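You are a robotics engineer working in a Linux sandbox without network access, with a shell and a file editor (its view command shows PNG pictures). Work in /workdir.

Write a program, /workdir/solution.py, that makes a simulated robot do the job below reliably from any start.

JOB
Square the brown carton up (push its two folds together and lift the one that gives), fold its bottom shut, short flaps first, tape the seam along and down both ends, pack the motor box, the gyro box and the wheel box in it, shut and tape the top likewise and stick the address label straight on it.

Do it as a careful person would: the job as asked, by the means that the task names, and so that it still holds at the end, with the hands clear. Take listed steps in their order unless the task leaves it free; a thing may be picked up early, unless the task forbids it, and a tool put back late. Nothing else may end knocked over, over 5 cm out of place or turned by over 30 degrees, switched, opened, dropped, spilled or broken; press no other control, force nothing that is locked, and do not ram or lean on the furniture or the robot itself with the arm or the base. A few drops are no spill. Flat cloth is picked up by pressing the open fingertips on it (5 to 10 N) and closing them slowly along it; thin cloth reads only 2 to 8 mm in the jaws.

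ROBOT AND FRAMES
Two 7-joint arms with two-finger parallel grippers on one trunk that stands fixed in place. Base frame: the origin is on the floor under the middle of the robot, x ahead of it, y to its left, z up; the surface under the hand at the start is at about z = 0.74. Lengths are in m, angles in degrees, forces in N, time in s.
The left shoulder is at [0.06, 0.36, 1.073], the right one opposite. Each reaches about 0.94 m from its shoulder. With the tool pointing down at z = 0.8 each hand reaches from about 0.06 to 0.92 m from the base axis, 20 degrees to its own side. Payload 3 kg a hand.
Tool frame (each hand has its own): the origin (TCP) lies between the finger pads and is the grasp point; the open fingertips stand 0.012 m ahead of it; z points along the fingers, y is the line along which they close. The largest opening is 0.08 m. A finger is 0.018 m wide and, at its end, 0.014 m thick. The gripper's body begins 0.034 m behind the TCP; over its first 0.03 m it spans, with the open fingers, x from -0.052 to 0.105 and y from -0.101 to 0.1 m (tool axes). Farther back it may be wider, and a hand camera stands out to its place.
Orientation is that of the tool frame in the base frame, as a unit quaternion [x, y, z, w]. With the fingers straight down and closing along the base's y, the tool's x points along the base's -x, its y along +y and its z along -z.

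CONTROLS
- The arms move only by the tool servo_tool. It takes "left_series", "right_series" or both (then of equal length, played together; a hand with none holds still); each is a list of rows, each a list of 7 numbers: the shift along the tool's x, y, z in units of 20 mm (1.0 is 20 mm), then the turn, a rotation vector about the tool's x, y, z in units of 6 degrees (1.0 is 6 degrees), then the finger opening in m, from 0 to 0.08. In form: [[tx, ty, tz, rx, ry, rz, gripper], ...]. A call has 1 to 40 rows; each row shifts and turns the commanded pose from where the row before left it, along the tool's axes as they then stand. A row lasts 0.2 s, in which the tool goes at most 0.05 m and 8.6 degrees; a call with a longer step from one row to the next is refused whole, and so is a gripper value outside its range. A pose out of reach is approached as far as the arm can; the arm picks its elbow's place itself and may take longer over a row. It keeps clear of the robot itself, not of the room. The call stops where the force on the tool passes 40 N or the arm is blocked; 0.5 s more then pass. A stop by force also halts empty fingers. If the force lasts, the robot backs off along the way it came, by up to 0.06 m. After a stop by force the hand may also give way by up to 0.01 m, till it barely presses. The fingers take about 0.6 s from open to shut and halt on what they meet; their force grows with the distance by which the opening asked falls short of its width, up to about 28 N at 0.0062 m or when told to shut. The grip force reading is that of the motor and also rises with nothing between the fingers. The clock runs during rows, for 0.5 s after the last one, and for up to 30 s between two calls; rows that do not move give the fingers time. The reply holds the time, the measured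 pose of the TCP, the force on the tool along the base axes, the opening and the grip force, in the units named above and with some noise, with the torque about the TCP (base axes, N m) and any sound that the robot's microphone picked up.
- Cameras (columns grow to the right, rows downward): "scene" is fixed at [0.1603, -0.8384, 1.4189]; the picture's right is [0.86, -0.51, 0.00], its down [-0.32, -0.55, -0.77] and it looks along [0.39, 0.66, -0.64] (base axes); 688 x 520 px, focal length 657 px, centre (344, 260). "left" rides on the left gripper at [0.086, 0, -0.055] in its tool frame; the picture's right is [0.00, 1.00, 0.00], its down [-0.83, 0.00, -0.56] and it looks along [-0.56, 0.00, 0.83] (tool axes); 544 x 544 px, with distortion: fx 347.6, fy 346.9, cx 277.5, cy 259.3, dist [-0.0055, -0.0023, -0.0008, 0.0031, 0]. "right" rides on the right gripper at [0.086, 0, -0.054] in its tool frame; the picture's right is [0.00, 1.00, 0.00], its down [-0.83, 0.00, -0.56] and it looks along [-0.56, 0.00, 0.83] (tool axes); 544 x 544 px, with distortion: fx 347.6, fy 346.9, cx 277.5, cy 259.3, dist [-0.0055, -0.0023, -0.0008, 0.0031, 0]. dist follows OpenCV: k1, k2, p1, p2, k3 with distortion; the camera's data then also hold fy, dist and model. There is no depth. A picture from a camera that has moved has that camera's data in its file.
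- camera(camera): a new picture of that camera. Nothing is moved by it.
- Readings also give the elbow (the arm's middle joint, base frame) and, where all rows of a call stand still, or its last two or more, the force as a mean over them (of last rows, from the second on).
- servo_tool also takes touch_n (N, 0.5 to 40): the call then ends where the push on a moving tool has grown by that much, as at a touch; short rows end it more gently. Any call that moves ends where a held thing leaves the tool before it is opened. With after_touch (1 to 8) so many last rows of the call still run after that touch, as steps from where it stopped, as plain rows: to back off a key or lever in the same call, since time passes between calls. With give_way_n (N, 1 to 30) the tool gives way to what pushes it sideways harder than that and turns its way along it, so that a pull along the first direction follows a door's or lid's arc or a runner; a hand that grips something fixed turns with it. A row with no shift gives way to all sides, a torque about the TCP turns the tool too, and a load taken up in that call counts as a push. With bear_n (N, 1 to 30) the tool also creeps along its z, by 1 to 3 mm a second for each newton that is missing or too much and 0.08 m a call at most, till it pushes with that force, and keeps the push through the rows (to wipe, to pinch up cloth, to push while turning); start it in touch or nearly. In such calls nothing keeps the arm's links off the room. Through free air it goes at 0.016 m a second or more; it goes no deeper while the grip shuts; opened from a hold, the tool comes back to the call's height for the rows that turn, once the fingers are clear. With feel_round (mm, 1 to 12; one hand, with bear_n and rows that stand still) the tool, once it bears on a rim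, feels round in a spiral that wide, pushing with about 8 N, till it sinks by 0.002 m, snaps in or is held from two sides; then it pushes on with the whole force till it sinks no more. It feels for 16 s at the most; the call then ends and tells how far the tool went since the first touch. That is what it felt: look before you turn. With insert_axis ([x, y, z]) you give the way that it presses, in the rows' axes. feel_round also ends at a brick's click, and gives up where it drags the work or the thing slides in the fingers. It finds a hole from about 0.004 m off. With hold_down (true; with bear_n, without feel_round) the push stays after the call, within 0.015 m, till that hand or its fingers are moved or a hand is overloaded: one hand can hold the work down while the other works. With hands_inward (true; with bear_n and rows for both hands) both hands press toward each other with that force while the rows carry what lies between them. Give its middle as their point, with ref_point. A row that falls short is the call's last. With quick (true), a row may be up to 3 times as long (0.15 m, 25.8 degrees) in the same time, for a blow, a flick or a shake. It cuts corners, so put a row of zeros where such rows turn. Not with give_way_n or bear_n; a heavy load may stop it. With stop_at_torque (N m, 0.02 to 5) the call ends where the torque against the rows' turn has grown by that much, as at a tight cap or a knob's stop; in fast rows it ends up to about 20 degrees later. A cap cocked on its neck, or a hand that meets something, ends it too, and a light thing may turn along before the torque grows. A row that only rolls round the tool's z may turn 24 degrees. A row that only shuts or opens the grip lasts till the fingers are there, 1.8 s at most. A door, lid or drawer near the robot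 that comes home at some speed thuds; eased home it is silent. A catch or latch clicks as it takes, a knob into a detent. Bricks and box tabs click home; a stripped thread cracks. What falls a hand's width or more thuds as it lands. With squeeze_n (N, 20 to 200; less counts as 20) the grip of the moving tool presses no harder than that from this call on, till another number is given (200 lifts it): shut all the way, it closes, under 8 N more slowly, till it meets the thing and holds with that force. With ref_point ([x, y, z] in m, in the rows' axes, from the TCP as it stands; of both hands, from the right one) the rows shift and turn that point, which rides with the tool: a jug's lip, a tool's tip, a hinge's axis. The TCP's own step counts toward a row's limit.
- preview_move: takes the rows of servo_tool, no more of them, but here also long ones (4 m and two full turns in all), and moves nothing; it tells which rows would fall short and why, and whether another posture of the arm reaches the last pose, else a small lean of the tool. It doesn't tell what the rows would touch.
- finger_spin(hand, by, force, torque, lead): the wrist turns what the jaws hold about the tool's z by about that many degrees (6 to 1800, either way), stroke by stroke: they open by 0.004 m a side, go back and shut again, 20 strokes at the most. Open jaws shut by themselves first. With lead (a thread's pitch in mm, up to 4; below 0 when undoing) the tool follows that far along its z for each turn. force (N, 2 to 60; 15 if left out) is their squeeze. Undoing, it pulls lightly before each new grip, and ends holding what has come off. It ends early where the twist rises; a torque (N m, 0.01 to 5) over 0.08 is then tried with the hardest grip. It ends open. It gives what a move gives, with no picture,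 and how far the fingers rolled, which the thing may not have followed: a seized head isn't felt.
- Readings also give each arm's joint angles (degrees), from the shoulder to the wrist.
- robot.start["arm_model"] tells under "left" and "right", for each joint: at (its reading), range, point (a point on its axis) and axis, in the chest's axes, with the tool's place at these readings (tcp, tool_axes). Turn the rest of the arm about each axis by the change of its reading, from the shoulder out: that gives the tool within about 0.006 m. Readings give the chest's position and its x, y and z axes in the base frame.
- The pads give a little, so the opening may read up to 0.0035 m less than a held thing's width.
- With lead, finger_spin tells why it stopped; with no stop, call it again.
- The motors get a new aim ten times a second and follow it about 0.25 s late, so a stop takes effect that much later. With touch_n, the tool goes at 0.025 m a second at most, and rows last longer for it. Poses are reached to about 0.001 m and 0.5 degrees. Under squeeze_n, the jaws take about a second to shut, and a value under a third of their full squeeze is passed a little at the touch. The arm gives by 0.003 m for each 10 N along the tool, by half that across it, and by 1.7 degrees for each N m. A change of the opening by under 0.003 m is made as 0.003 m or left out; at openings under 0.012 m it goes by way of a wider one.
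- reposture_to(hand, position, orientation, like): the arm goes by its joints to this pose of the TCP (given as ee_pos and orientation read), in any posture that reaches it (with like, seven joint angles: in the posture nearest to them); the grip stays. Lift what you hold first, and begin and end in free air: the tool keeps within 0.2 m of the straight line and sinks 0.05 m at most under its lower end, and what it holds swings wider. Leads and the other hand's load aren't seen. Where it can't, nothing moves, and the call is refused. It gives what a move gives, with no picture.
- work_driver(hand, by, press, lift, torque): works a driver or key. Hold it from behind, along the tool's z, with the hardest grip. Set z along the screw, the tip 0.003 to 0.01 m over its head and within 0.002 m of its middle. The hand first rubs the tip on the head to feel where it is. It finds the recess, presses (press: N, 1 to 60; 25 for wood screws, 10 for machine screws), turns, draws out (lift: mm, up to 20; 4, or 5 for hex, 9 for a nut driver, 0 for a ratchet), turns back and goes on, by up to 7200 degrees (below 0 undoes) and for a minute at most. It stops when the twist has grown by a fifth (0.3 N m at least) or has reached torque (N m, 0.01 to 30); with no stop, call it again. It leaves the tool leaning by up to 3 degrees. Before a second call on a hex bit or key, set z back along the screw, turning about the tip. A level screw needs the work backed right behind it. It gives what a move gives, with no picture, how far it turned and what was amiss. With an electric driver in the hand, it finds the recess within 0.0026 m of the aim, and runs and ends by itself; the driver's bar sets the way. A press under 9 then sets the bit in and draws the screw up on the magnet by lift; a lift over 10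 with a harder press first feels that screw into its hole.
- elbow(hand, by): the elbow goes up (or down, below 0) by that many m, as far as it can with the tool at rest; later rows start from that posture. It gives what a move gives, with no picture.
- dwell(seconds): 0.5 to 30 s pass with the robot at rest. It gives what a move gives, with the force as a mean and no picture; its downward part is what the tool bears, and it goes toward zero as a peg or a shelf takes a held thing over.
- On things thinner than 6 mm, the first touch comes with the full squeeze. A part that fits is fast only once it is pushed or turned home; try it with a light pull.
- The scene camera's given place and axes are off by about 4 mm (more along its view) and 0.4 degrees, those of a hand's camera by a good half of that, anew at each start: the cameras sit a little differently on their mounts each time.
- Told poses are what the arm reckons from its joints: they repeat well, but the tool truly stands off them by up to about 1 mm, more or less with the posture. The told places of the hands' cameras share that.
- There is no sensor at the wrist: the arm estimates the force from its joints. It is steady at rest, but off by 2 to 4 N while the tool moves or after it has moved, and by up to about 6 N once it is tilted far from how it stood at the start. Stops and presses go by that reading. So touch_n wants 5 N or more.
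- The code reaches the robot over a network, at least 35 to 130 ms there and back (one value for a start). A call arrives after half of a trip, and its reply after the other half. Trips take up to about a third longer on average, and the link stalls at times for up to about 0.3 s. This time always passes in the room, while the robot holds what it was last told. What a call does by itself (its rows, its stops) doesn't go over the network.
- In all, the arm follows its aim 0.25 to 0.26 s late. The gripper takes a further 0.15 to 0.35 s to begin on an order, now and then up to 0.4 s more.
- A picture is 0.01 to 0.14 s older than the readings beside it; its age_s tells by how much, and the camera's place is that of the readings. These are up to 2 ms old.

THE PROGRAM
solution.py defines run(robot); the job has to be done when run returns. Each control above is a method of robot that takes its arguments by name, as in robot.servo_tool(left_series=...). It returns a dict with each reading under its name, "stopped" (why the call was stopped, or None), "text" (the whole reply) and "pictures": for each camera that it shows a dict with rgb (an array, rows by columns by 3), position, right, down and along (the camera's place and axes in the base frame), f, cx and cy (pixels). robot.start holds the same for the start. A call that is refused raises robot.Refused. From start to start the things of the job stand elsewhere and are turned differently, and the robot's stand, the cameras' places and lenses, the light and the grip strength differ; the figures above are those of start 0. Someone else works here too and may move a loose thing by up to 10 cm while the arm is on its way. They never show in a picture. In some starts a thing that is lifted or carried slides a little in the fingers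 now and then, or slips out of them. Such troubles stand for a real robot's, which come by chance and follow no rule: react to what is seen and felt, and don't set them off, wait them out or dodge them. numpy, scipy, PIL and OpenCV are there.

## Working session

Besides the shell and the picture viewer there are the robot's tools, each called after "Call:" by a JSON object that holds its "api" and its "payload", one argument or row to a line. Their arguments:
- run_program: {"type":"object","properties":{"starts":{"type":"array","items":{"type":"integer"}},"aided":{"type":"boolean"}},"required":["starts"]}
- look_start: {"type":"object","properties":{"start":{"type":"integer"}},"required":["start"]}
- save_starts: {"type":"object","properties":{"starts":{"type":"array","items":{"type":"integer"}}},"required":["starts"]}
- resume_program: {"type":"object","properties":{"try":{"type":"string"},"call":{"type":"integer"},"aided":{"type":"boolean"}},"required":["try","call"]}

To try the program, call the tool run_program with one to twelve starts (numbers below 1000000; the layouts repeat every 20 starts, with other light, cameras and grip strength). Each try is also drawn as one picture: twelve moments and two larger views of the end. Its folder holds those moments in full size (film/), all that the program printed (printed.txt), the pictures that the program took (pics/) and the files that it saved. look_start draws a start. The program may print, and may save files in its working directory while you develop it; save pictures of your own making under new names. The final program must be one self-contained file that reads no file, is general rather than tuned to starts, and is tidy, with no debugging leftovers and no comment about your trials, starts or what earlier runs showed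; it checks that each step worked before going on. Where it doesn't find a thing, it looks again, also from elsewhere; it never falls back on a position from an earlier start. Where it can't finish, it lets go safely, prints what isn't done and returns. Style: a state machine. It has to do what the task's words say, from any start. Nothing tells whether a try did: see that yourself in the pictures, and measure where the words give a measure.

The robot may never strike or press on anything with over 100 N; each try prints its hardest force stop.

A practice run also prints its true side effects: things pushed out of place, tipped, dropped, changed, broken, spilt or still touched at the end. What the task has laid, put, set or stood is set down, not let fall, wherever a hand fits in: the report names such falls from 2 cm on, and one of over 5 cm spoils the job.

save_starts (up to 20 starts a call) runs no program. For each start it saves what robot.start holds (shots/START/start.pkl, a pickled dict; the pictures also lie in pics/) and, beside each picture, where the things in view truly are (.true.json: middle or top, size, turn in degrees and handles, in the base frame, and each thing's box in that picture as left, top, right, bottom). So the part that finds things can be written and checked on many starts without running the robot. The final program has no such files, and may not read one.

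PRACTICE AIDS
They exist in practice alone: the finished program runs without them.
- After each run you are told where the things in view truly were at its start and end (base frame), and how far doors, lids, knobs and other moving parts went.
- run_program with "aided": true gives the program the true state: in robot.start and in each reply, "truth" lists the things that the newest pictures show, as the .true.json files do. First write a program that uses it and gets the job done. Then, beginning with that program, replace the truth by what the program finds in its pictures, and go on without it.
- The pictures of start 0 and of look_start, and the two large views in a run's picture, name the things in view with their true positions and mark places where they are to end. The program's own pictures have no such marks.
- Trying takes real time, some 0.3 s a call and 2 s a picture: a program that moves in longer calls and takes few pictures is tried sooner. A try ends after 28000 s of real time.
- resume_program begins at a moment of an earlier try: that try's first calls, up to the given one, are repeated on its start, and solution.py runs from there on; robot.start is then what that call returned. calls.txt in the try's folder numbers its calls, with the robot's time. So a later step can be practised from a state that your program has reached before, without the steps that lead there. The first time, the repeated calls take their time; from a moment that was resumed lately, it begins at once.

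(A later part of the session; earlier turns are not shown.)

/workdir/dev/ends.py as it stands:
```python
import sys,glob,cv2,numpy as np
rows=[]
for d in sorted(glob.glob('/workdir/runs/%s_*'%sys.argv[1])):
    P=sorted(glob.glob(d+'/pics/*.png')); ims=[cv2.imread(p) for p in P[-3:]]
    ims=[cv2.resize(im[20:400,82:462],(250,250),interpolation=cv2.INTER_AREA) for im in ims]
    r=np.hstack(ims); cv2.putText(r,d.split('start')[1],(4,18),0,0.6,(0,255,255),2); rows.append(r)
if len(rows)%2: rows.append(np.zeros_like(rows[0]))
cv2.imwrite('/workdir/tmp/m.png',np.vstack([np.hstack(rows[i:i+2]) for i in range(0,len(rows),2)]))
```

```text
truly, at the start (base frame, m): brown carton middle [0.479, -0.247, 0.742], turned -110.0 degrees; motor box middle [0.318, -0.075, 0.758], turned 129.0 degrees; brown carton inside top [0.443, -0.234, 0.811], turned -110.0 degrees; gyro box middle [0.344, 0.023, 0.753], turned 149.0 degrees; wheel box middle [0.497, -0.043, 0.755], turned 80.0 degrees; address label middle [0.575, -0.051, 0.815], turned -88.0 degrees; label feeder middle [0.613, -0.049, 0.777], turned -88.0 degrees; red tape gun middle [0.544, -0.534, 0.769], turned -4.0 degrees; brown carton back top flap middle [0.507, -0.401, 0.75], turned to 0.0 degrees (shut 90.0, open 0.0); brown carton right top flap middle [0.494, -0.426, 0.744], turned to -0.0 degrees (shut 90.0, open 0.0); brown carton back wall middle [0.433, -0.374, 0.75], turned to 178.0 degrees (shut 90.0, open 0.0); brown carton right wall middle [0.423, -0.4, 0.744], turned to 2.0 degrees (shut 90.0, open 0.0); brown carton left bottom flap middle [0.418, -0.195, 0.748], turned to 0.0 degrees (shut 90.0, open 0.0); brown carton left wall middle [0.488, -0.221, 0.748], turned to 2.0 degrees (shut 90.0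, open 0.0); brown carton right bottom flap middle [0.352, -0.374, 0.744], turned to -0.0 degrees (shut 90.0, open 0.0); brown carton back bottom flap middle [0.358, -0.347, 0.75], turned to 0.0 degrees (shut 90.0, open 0.0)
truly, at the end (base frame, m): brown carton middle [0.452, -0.205, 0.786], turned 29.0 degrees; address label middle [0.475, -0.234, 0.833], turned -60.0 degrees; red tape gun middle [0.546, -0.533, 0.769], turned -3.0 degrees; brown carton left top flap middle [0.432, -0.295, 0.827], turned to 89.9 degrees (shut 90.0, open 0.0); brown carton back top flap middle [0.505, -0.295, 0.831], turned to 89.9 degrees (shut 90.0, open 0.0); brown carton back wall middle [0.522, -0.325, 0.786], turned to 91.5 degrees (shut 90.0, open 0.0); brown carton left wall middle [0.402, -0.312, 0.786], turned to 88.5 degrees (shut 90.0, open 0.0); new propeller middle [0.449, -0.71, 0.765], turned 0.0 degrees; brown carton front top flap middle [0.469, -0.236, 0.831], turned to 90.2 degrees (shut 90.0, open 0.0); brown carton right top flap middle [0.542, -0.236, 0.827], turned to 89.9 degrees (shut 90.0, open 0.0); yellow video lead middle [0.63, 0.375, 0.743]; brown carton right wall middle [0.572, -0.218, 0.786], turned to 88.5 degrees (shut 90.0, open 0.0); thick washer middle [0.354, -0.802, 0.751], turned 90.0 degrees
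truly, parts that move: brown carton back top flap turns from 90 (shut) to 0 (open) degrees: 0 at the start, -85.1 to 90.4 on the way, 89.9 at the end; brown carton right top flap turns from 90 (shut) to 0 (open) degrees: -0 at the start, -0 to 101.5 on the way, 89.9 at the end; brown carton back wall turns from 90 (shut) to 0 (open) degrees: 178 at the start, 46.3 to 178 on the way, 91.5 at the end; brown carton right wall turns from 90 (shut) to 0 (open) degrees: 2 at the start, 2 to 133.7 on the way, 88.5 at the end; brown carton left bottom flap turns from 90 (shut) to 0 (open) degrees: 0 at the start, 0 to 156 on the way, 89.7 at the end; brown carton left wall turns from 90 (shut) to 0 (open) degrees: 2 at the start, 2 to 133.7 on the way, 88.5 at the end; brown carton right bottom flap turns from 90 (shut) to 0 (open) degrees: -0 at the start, -0 to 154.5 on the way, 89.7 at the end; brown carton back bottom flap turns from 90 (shut) to 0 (open) degrees: 0 at the start, -1.5 to 90.4 on the way, 90 at the end
The job is done.

start 261: the program ran to its end; ended at 990 s after 449 calls; force stops 0; side effects: none; picture: runs/142_start261/film.png
truly, at the start (base frame, m): brown carton middle [0.47, -0.267, 0.742], turned -1.0 degrees; motor box middle [0.328, -0.058, 0.758], turned 0.0 degrees; brown carton inside top [0.469, -0.306, 0.811], turned -1.0 degrees; gyro box middle [0.294, 0.057, 0.753], turned -123.0 degrees; wheel box middle [0.472, -0.012, 0.755], turned -122.0 degrees; address label middle [0.593, -0.069, 0.815], turned -91.0 degrees; brown carton left bottom flap middle [0.441, -0.342, 0.748], turned to 0.0 degrees (shut 90.0, open 0.0); brown carton front bottom flap middle [0.468, -0.346, 0.742], turned to 0.0 degrees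 (shut 90.0, open 0.0); label feeder middle [0.631, -0.069, 0.777], turned -91.0 degrees; brown carton left wall middle [0.442, -0.267, 0.748], turned to 2.0 degrees (shut 90.0, open 0.0); brown carton left top flap middle [0.443, -0.192, 0.748], turned to 0.0 degrees (shut 90.0, open 0.0); brown carton front top flap middle [0.471, -0.188, 0.742], turned to 0.0 degrees (shut 90.0, open 0.0); brown carton back bottom flap middle [0.603, -0.349, 0.75], turned to 0.0 degrees (shut 90.0, open 0.0); red tape gun middle [0.541, -0.554, 0.769], turned 10.0 degrees; brown carton back wall middle [0.605, -0.27, 0.75], turned to 178.0 degrees (shut 90.0, open 0.0); brown carton back top flap middle [0.606, -0.19, 0.75], turned to 0.0 degrees (shut 90.0, open 0.0)
truly, at the end (base frame, m): brown carton middle [0.451, -0.207, 0.786], turned 30.0 degrees; address label middle [0.474, -0.234, 0.833], turned -59.0 degrees; red tape gun middle [0.544, -0.548, 0.769], turned 10.0 degrees; brown carton left top flap middle [0.432, -0.296, 0.827], turned to 89.8 degrees (shut 90.0, open 0.0); brown carton back top flap middle [0.506, -0.296, 0.831], turned to 89.9 degrees (shut 90.0, open 0.0); brown carton left wall middle [0.403, -0.314, 0.786], turned to 88.5 degrees (shut 90.0, open 0.0); brown carton back wall middle [0.523, -0.325, 0.786], turned to 91.5 degrees (shut 90.0, open 0.0); new propeller middle [0.449, -0.71, 0.765], turned 0.0 degrees; brown carton front top flap middle [0.468, -0.236, 0.831], turned to 90.2 degrees (shut 90.0, open 0.0); brown carton right top flap middle [0.542, -0.236, 0.827], turned to 89.9 degrees (shut 90.0, open 0.0); yellow video lead middle [0.63, 0.375, 0.743]; brown carton right wall middle [0.571, -0.218, 0.786], turned to 88.5 degrees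 (shut 90.0, open 0.0); thick washer middle [0.354, -0.802, 0.751], turned 90.0 degrees
truly, parts that move: brown carton left bottom flap turns from 90 (shut) to 0 (open) degrees: 0 at the start, 0 to 156.2 on the way, 89.7 at the end; brown carton front bottom flap turns from 90 (shut) to 0 (open) degrees: 0 at the start, 0 to 90.5 on the way, 90 at the end; brown carton left wall turns from 90 (shut) to 0 (open) degrees: 2 at the start, 2 to 134 on the way, 88.5 at the end; brown carton left top flap turns from 90 (shut) to 0 (open) degrees: 0 at the start, 0 to 98.8 on the way, 89.8 at the end; brown carton front top flap turns from 90 (shut) to 0 (open) degrees: 0 at the start, -84.4 to 90.4 on the way, 90.2 at the end; brown carton back bottom flap turns from 90 (shut) to 0 (open) degrees: 0 at the start, -1.5 to 90.4 on the way, 90 at the end; brown carton back wall turns from 90 (shut) to 0 (open) degrees: 178 at the start, 46 to 178 on the way, 91.5 at the end; brown carton back top flap turns from 90 (shut) to 0 (open) degrees: 0 at the start, -83.6 to 90.4 on the way, 89.9 at the end
The job is done.

start 262: the program ran to its end; ended at 969 s after 436 calls; force stops 0; side effects: none; picture: runs/142_start262/film.png
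truly, at the start (base frame, m): brown carton middle [0.539, -0.096, 0.742], turned -80.0 degrees; motor box middle [0.446, 0.088, 0.758], turned 33.0 degrees; brown carton inside top [0.501, -0.103, 0.811], turned -80.0 degrees; gyro box middle [0.455, 0.21, 0.753], turned 88.0 degrees; wheel box middle [0.644, 0.141, 0.755], turned 132.0 degrees; address label middle [0.699, 0.009, 0.815], turned -102.0 degrees; brown carton back top flap middle [0.641, -0.214, 0.75], turned to 0.0 degrees (shut 90.0, open 0.0); brown carton back wall middle [0.563, -0.229, 0.75], turned to 178.0 degrees (shut 90.0, open 0.0); red tape gun middle [0.566, -0.394, 0.769], turned 18.0 degrees; brown carton back bottom flap middle [0.486, -0.243, 0.75], turned to 0.0 degrees (shut 90.0, open 0.0); brown carton front top flap middle [0.617, -0.082, 0.742], turned to 0.0 degrees (shut 90.0, open 0.0); brown carton left top flap middle [0.608, -0.055, 0.748], turned to 0.0 degrees (shut 90.0, open 0.0); brown carton left wall middle [0.534, -0.069, 0.748], turned to 2.0 degrees (shut 90.0, open 0.0); brown carton front bottom flap middle [0.461, -0.11, 0.742], turned to 0.0 degrees (shut 90.0, open 0.0); brown carton left bottom flap middle [0.46, -0.082, 0.748], turned to 0.0 degrees (shut 90.0, open 0.0); label feeder middle [0.736, 0.001, 0.777], turned -102.0 degrees
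truly, at the end (base frame, m): brown carton middle [0.459, -0.07, 0.786], turned 17.0 degrees; address label middle [0.485, -0.099, 0.833], turned -73.0 degrees; new propeller middle [0.549, -0.56, 0.765], turned 0.0 degrees; thick washer middle [0.454, -0.652, 0.751], turned 90.0 degrees; red tape gun middle [0.555, -0.394, 0.769], turned 19.0 degrees; knurled nut middle [0.454, -0.704, 0.753], turned 90.0 degrees; spinner cone middle [0.454, -0.764, 0.771], turned 90.0 degrees; brown carton front top flap middle [0.469, -0.103, 0.831], turned to 90.2 degrees (shut 90.0, open 0.0); brown carton back top flap middle [0.492, -0.169, 0.831], turned to 89.9 degrees (shut 90.0, open 0.0); brown carton back wall middle [0.502, -0.202, 0.786], turned to 91.5 degrees (shut 90.0, open 0.0); brown carton left top flap middle [0.42, -0.153, 0.827], turned to 89.9 degrees (shut 90.0, open 0.0); brown carton right top flap middle [0.54, -0.119, 0.827], turned to 89.9 degrees (shut 90.0, open 0.0)
truly, parts that move: brown carton back top flap turns from 90 (shut) to 0 (open) degrees: 0 at the start, -84.6 to 90.4 on the way, 89.9 at the end; brown carton back wall turns from 90 (shut) to 0 (open) degrees: 178 at the start, 46.6 to 178 on the way, 91.5 at the end; brown carton back bottom flap turns from 90 (shut) to 0 (open) degrees: 0 at the start, -1.6 to 90.4 on the way, 90 at the end; brown carton front top flap turns from 90 (shut) to 0 (open) degrees: 0 at the start, -84 to 90.4 on the way, 90.2 at the end; brown carton left top flap turns from 90 (shut) to 0 (open) degrees: 0 at the start, 0 to 103.8 on the way, 89.9 at the end; brown carton left wall turns from 90 (shut) to 0 (open) degrees: 2 at the start, 2 to 133.4 on the way, 88.5 at the end; brown carton front bottom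 flap turns from 90 (shut) to 0 (open) degrees: 0 at the start, 0 to 90.5 on the way, 90 at the end; brown carton left bottom flap turns from 90 (shut) to 0 (open) degrees: 0 at the start, 0 to 155.5 on the way, 89.7 at the end
The job is done.
```

```bash
cd /workdir && python3 dev/ends.py 142 && grep -n "" runs/142_start256/calls.txt | tail -45 | cut -c1-200
```

```text
410:410 906.3 s camera
411:411 907.5 s dwell
412:412 907.6 s camera
413:413 911.6 s reposture_to
414:414 911.8 s preview_move
415:415 916.6 s reposture_to
416:416 916.7 s preview_move
417:417 918.1 s servo_tool
418:418 919.2 s dwell
419:419 919.3 s camera
420:420 920.8 s servo_tool
421:421 922.6 s servo_tool
422:422 925.0 s servo_tool
423:423 928.2 s servo_tool
424:424 929.3 s dwell
425:425 929.4 s camera
426:426 934.3 s servo_tool
427:427 936.0 s servo_tool
428:428 940.8 s servo_tool
429:429 948.4 s servo_tool
430:430 950.0 s servo_tool
431:431 951.4 s servo_tool
432:432 953.0 s servo_tool
433:433 955.9 s servo_tool
434:434 958.5 s servo_tool
435:435 959.9 s servo_tool
436:436 963.6 s servo_tool
437:437 964.9 s reposture_to
438:438 966.9 s servo_tool
439:439 970.3 s servo_tool
440:440 973.9 s servo_tool
441:441 977.5 s servo_tool
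442:442 981.1 s servo_tool
443:443 988.1 s servo_tool
444:444 989.7 s reposture_to
445:445 994.6 s servo_tool
446:446 995.7 s dwell
447:447 995.8 s camera
448:448 996.9 s dwell
449:449 997.0 s camera
450:450 1002.3 s servo_tool
451:451 1005.3 s servo_tool
452:452 1006.4 s dwell
453:453 1006.5 s camera
454:454 1009.5 s servo_tool
```

View /workdir/tmp/m.png

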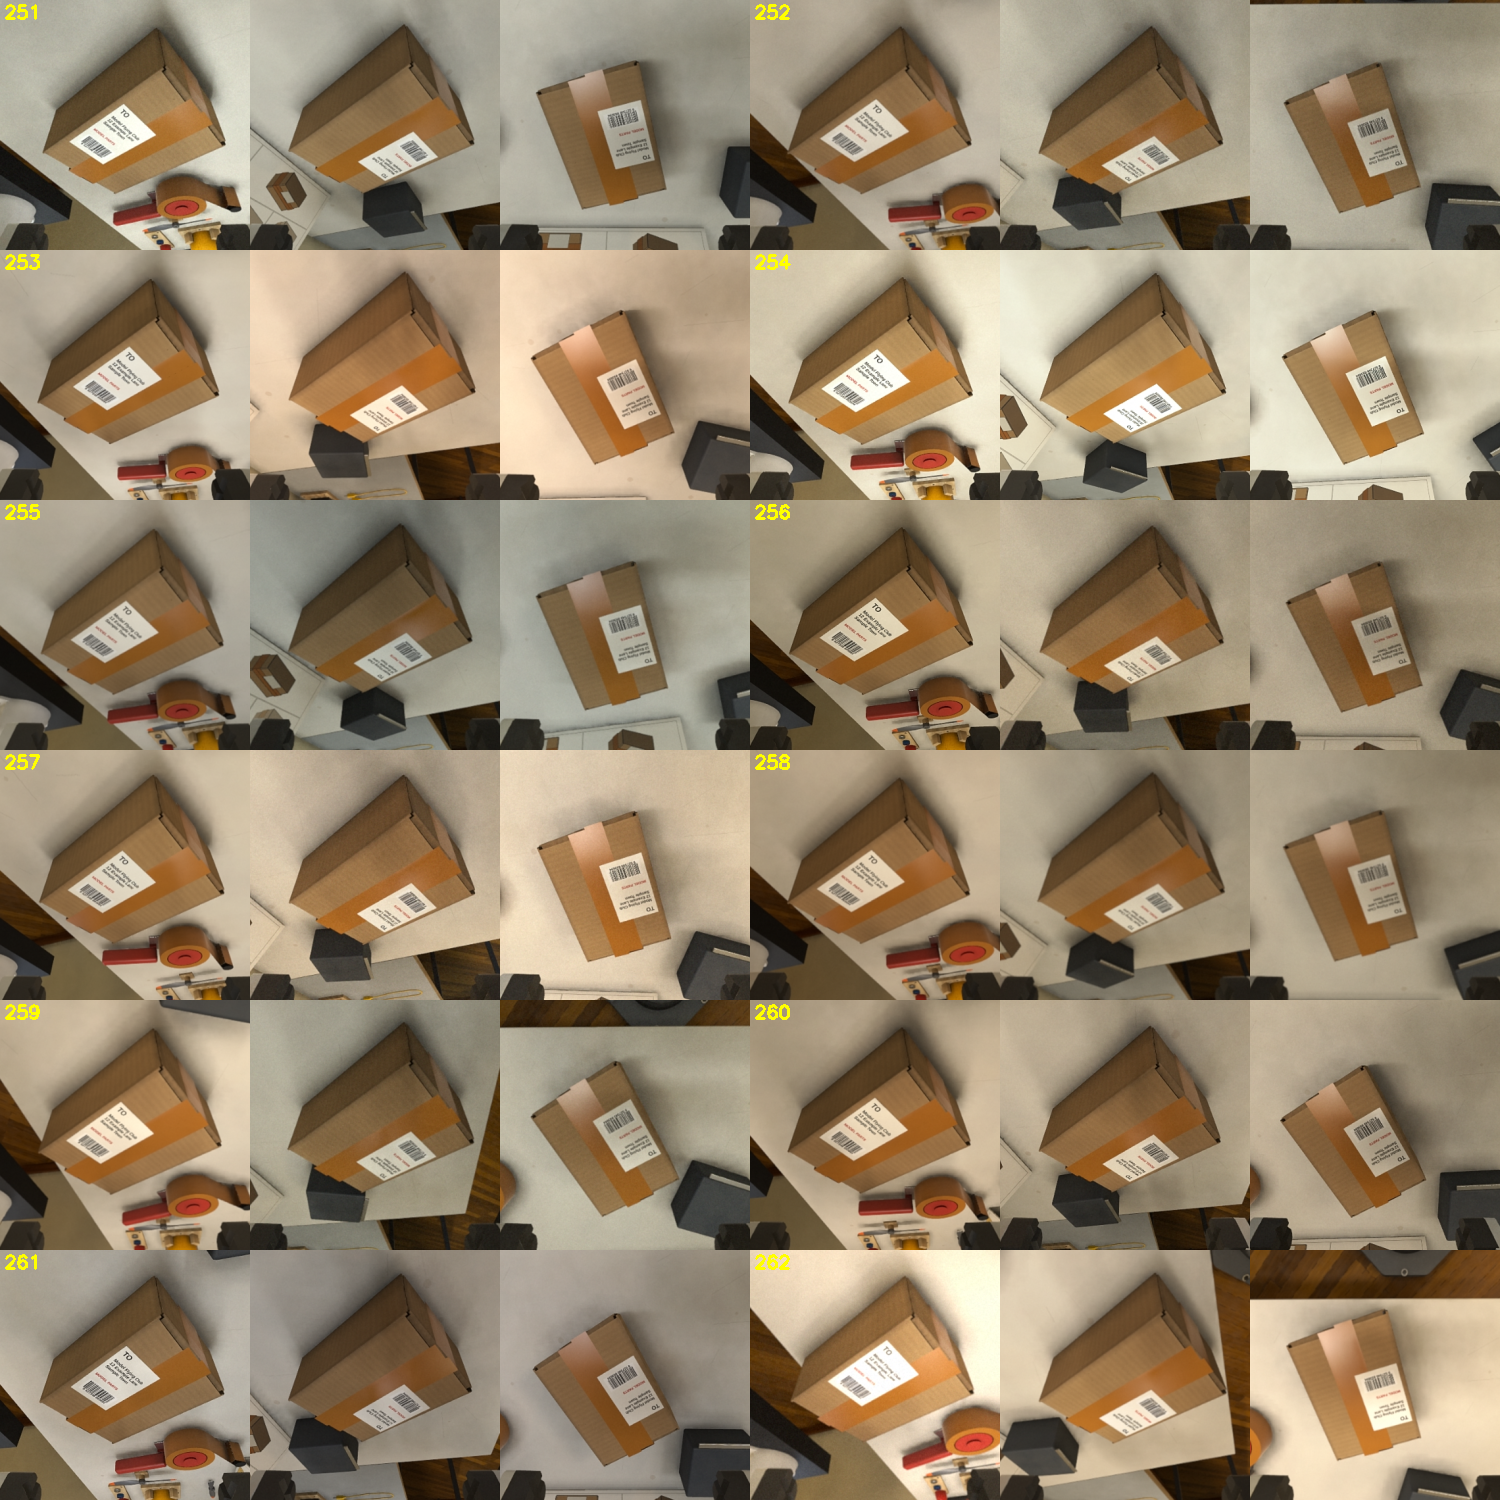

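View /workdir/runs/142_start253/film.png

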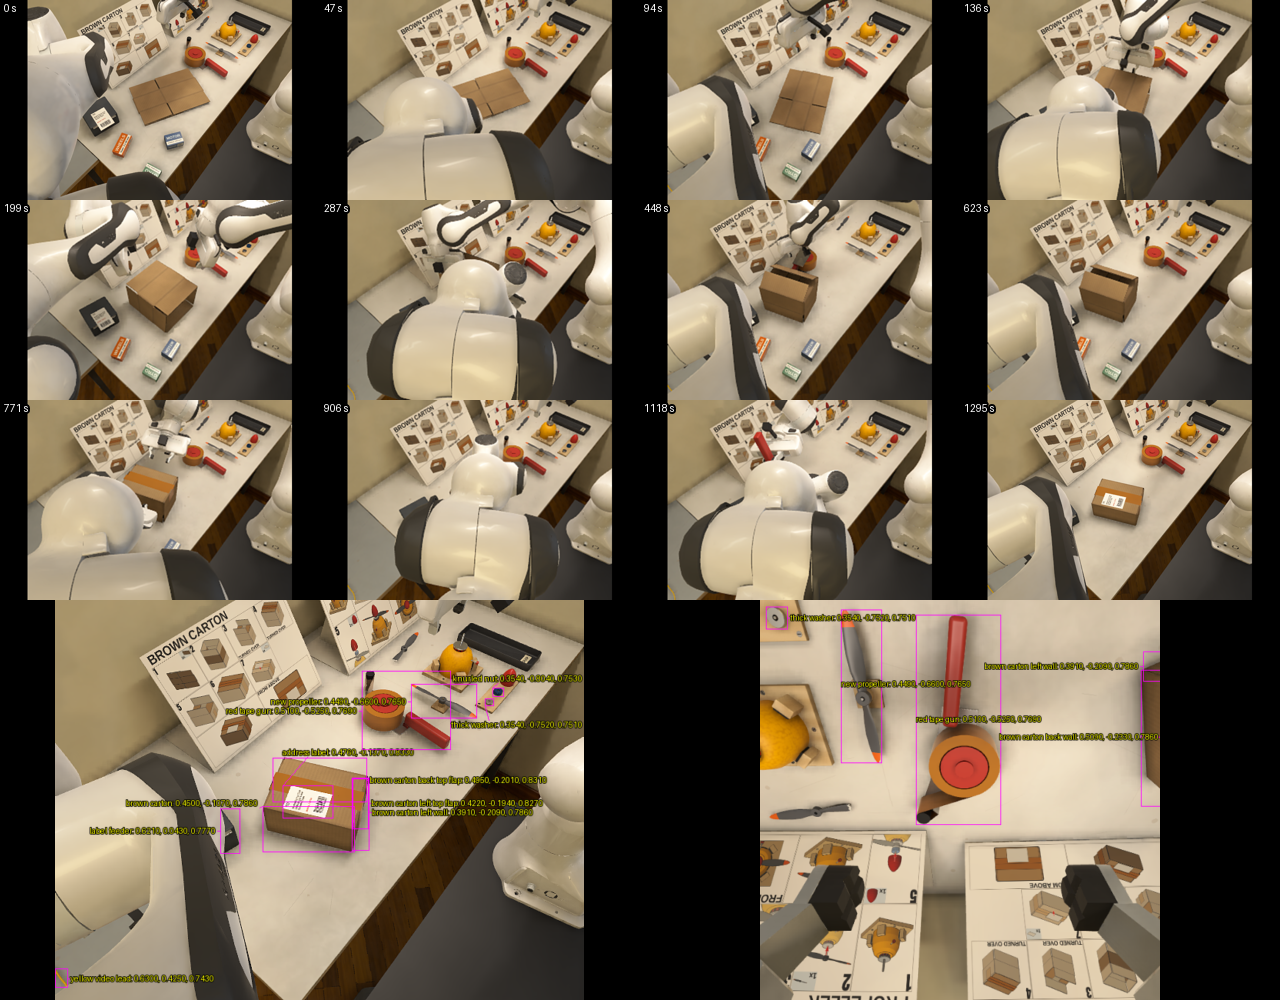

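View /workdir/runs/142_start256/film.png

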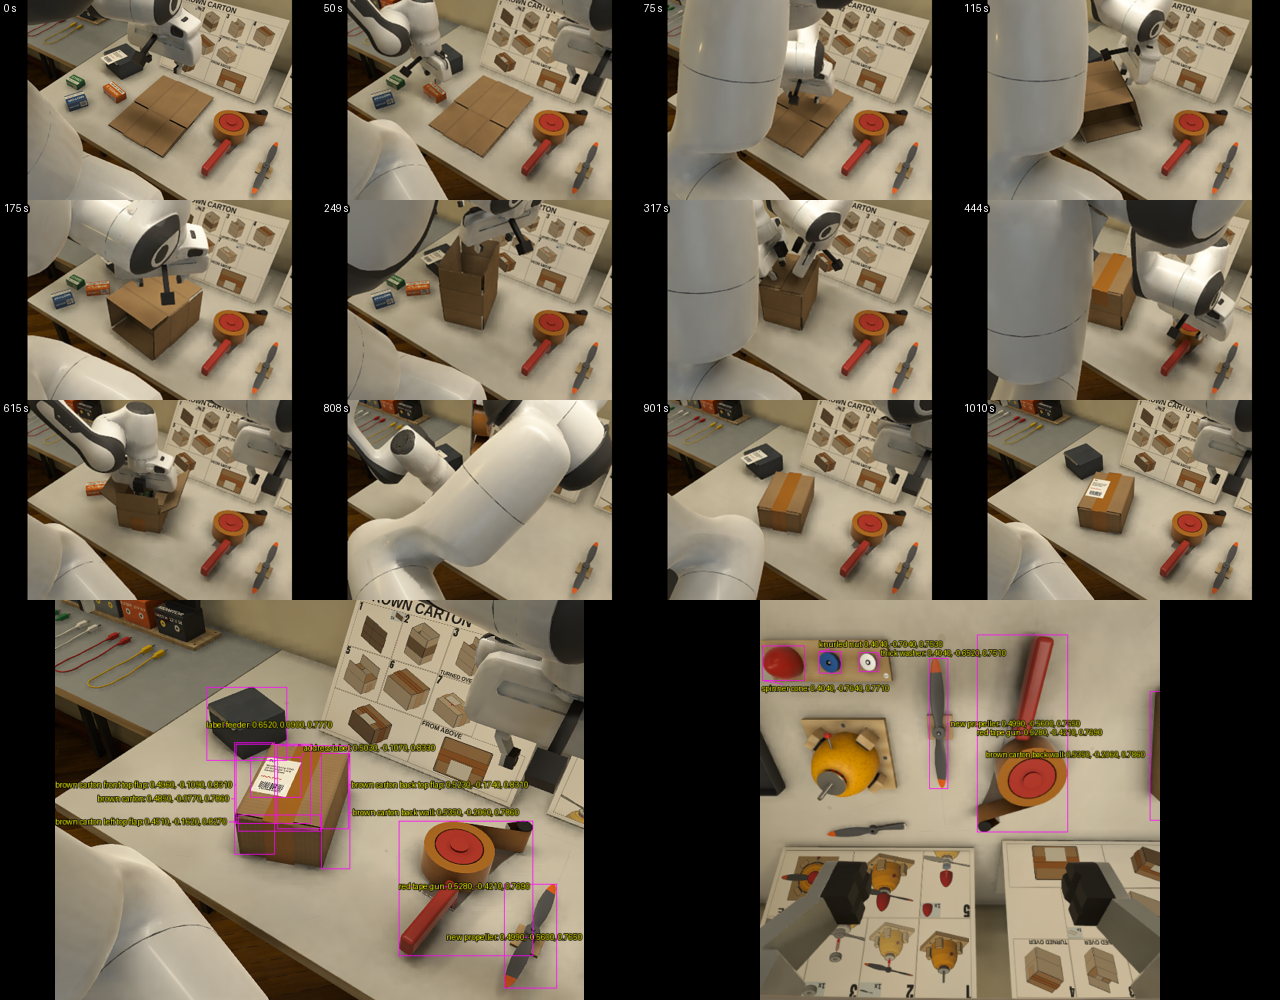

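```bash
cd /workdir && ls runs/142_start256/pics/*.png | tail -8; python3 - <<'P'
import glob,cv2,numpy as np
P=sorted(glob.glob('/workdir/runs/142_start256/pics/*.png'))[-6:-3]
cv2.imwrite('/workdir/tmp/m.png',np.hstack([cv2.imread(p) for p in P]))
P
cat runs/142_start256/printed.txt; ls runs/142_start256
```

```text
runs/142_start256/pics/455_right.png
runs/142_start256/pics/461_left.png
runs/142_start256/pics/463_left.png
runs/142_start256/pics/470_left.png
runs/142_start256/pics/476_left.png
runs/142_start256/pics/499_left.png
runs/142_start256/pics/501_right.png
runs/142_start256/pics/506_right.png
stick_label: a thing has slipped out of the fingers
The job is done.
calls.txt
film
film.png
pics
printed.txt
solution.py
```

View /workdir/tmp/m.png

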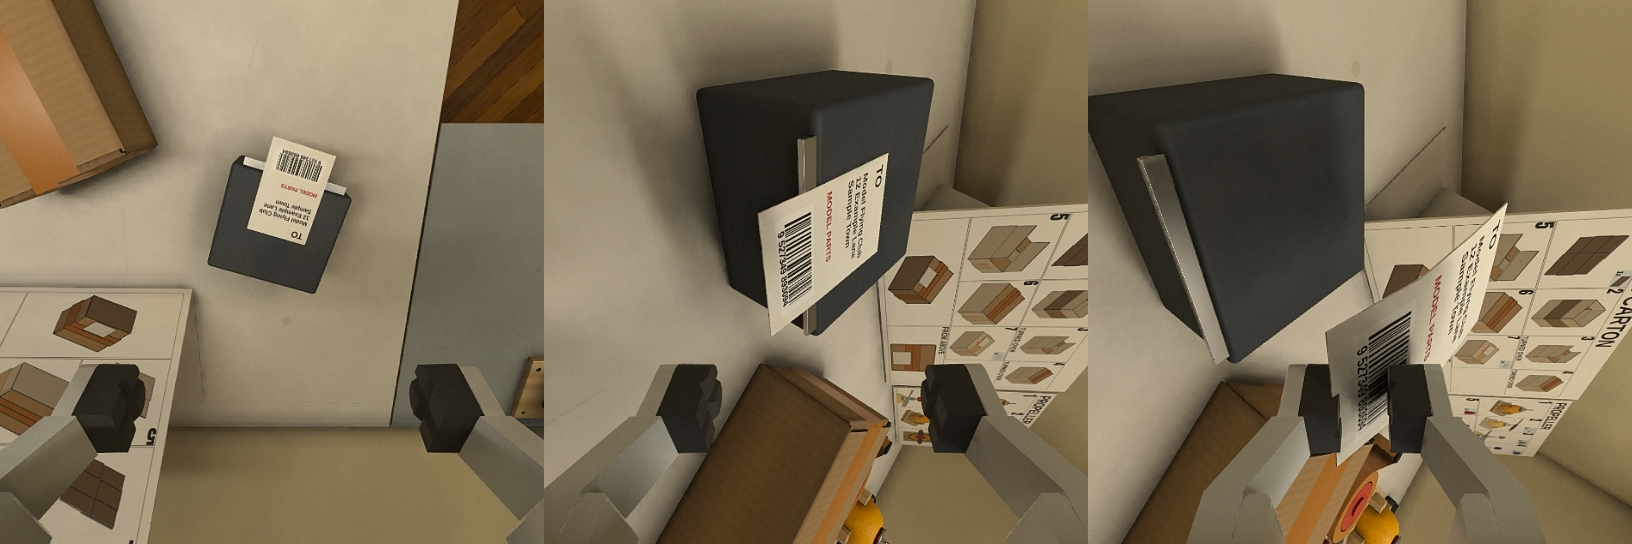

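```bash
cd /workdir && cat > dev/inside.py <<'P'
import sys,glob,cv2,numpy as np
rows=[]
for d in sorted(glob.glob('/workdir/runs/%s_*'%sys.argv[1])):
    P=sorted(glob.glob(d+'/pics/*.png')); ims=[cv2.imread(P[i]) for i in (-45,-44,-24)]
    ims=[cv2.resize(im[20:420,72:472],(250,250),interpolation=cv2.INTER_AREA) for im in ims]
    r=np.hstack(ims); cv2.putText(r,d.split('start')[1],(4,18),0,0.6,(0,255,255),2); rows.append(r)
if len(rows)%2: rows.append(np.zeros_like(rows[0]))
cv2.imwrite('/workdir/tmp/m.png',np.vstack([np.hstack(rows[i:i+2]) for i in range(0,len(rows),2)]))
P
python3 dev/inside.py 142; md5sum solution.py
```

```text
a722a75ddc28e22bd1da5307c8c61afe  solution.py
```

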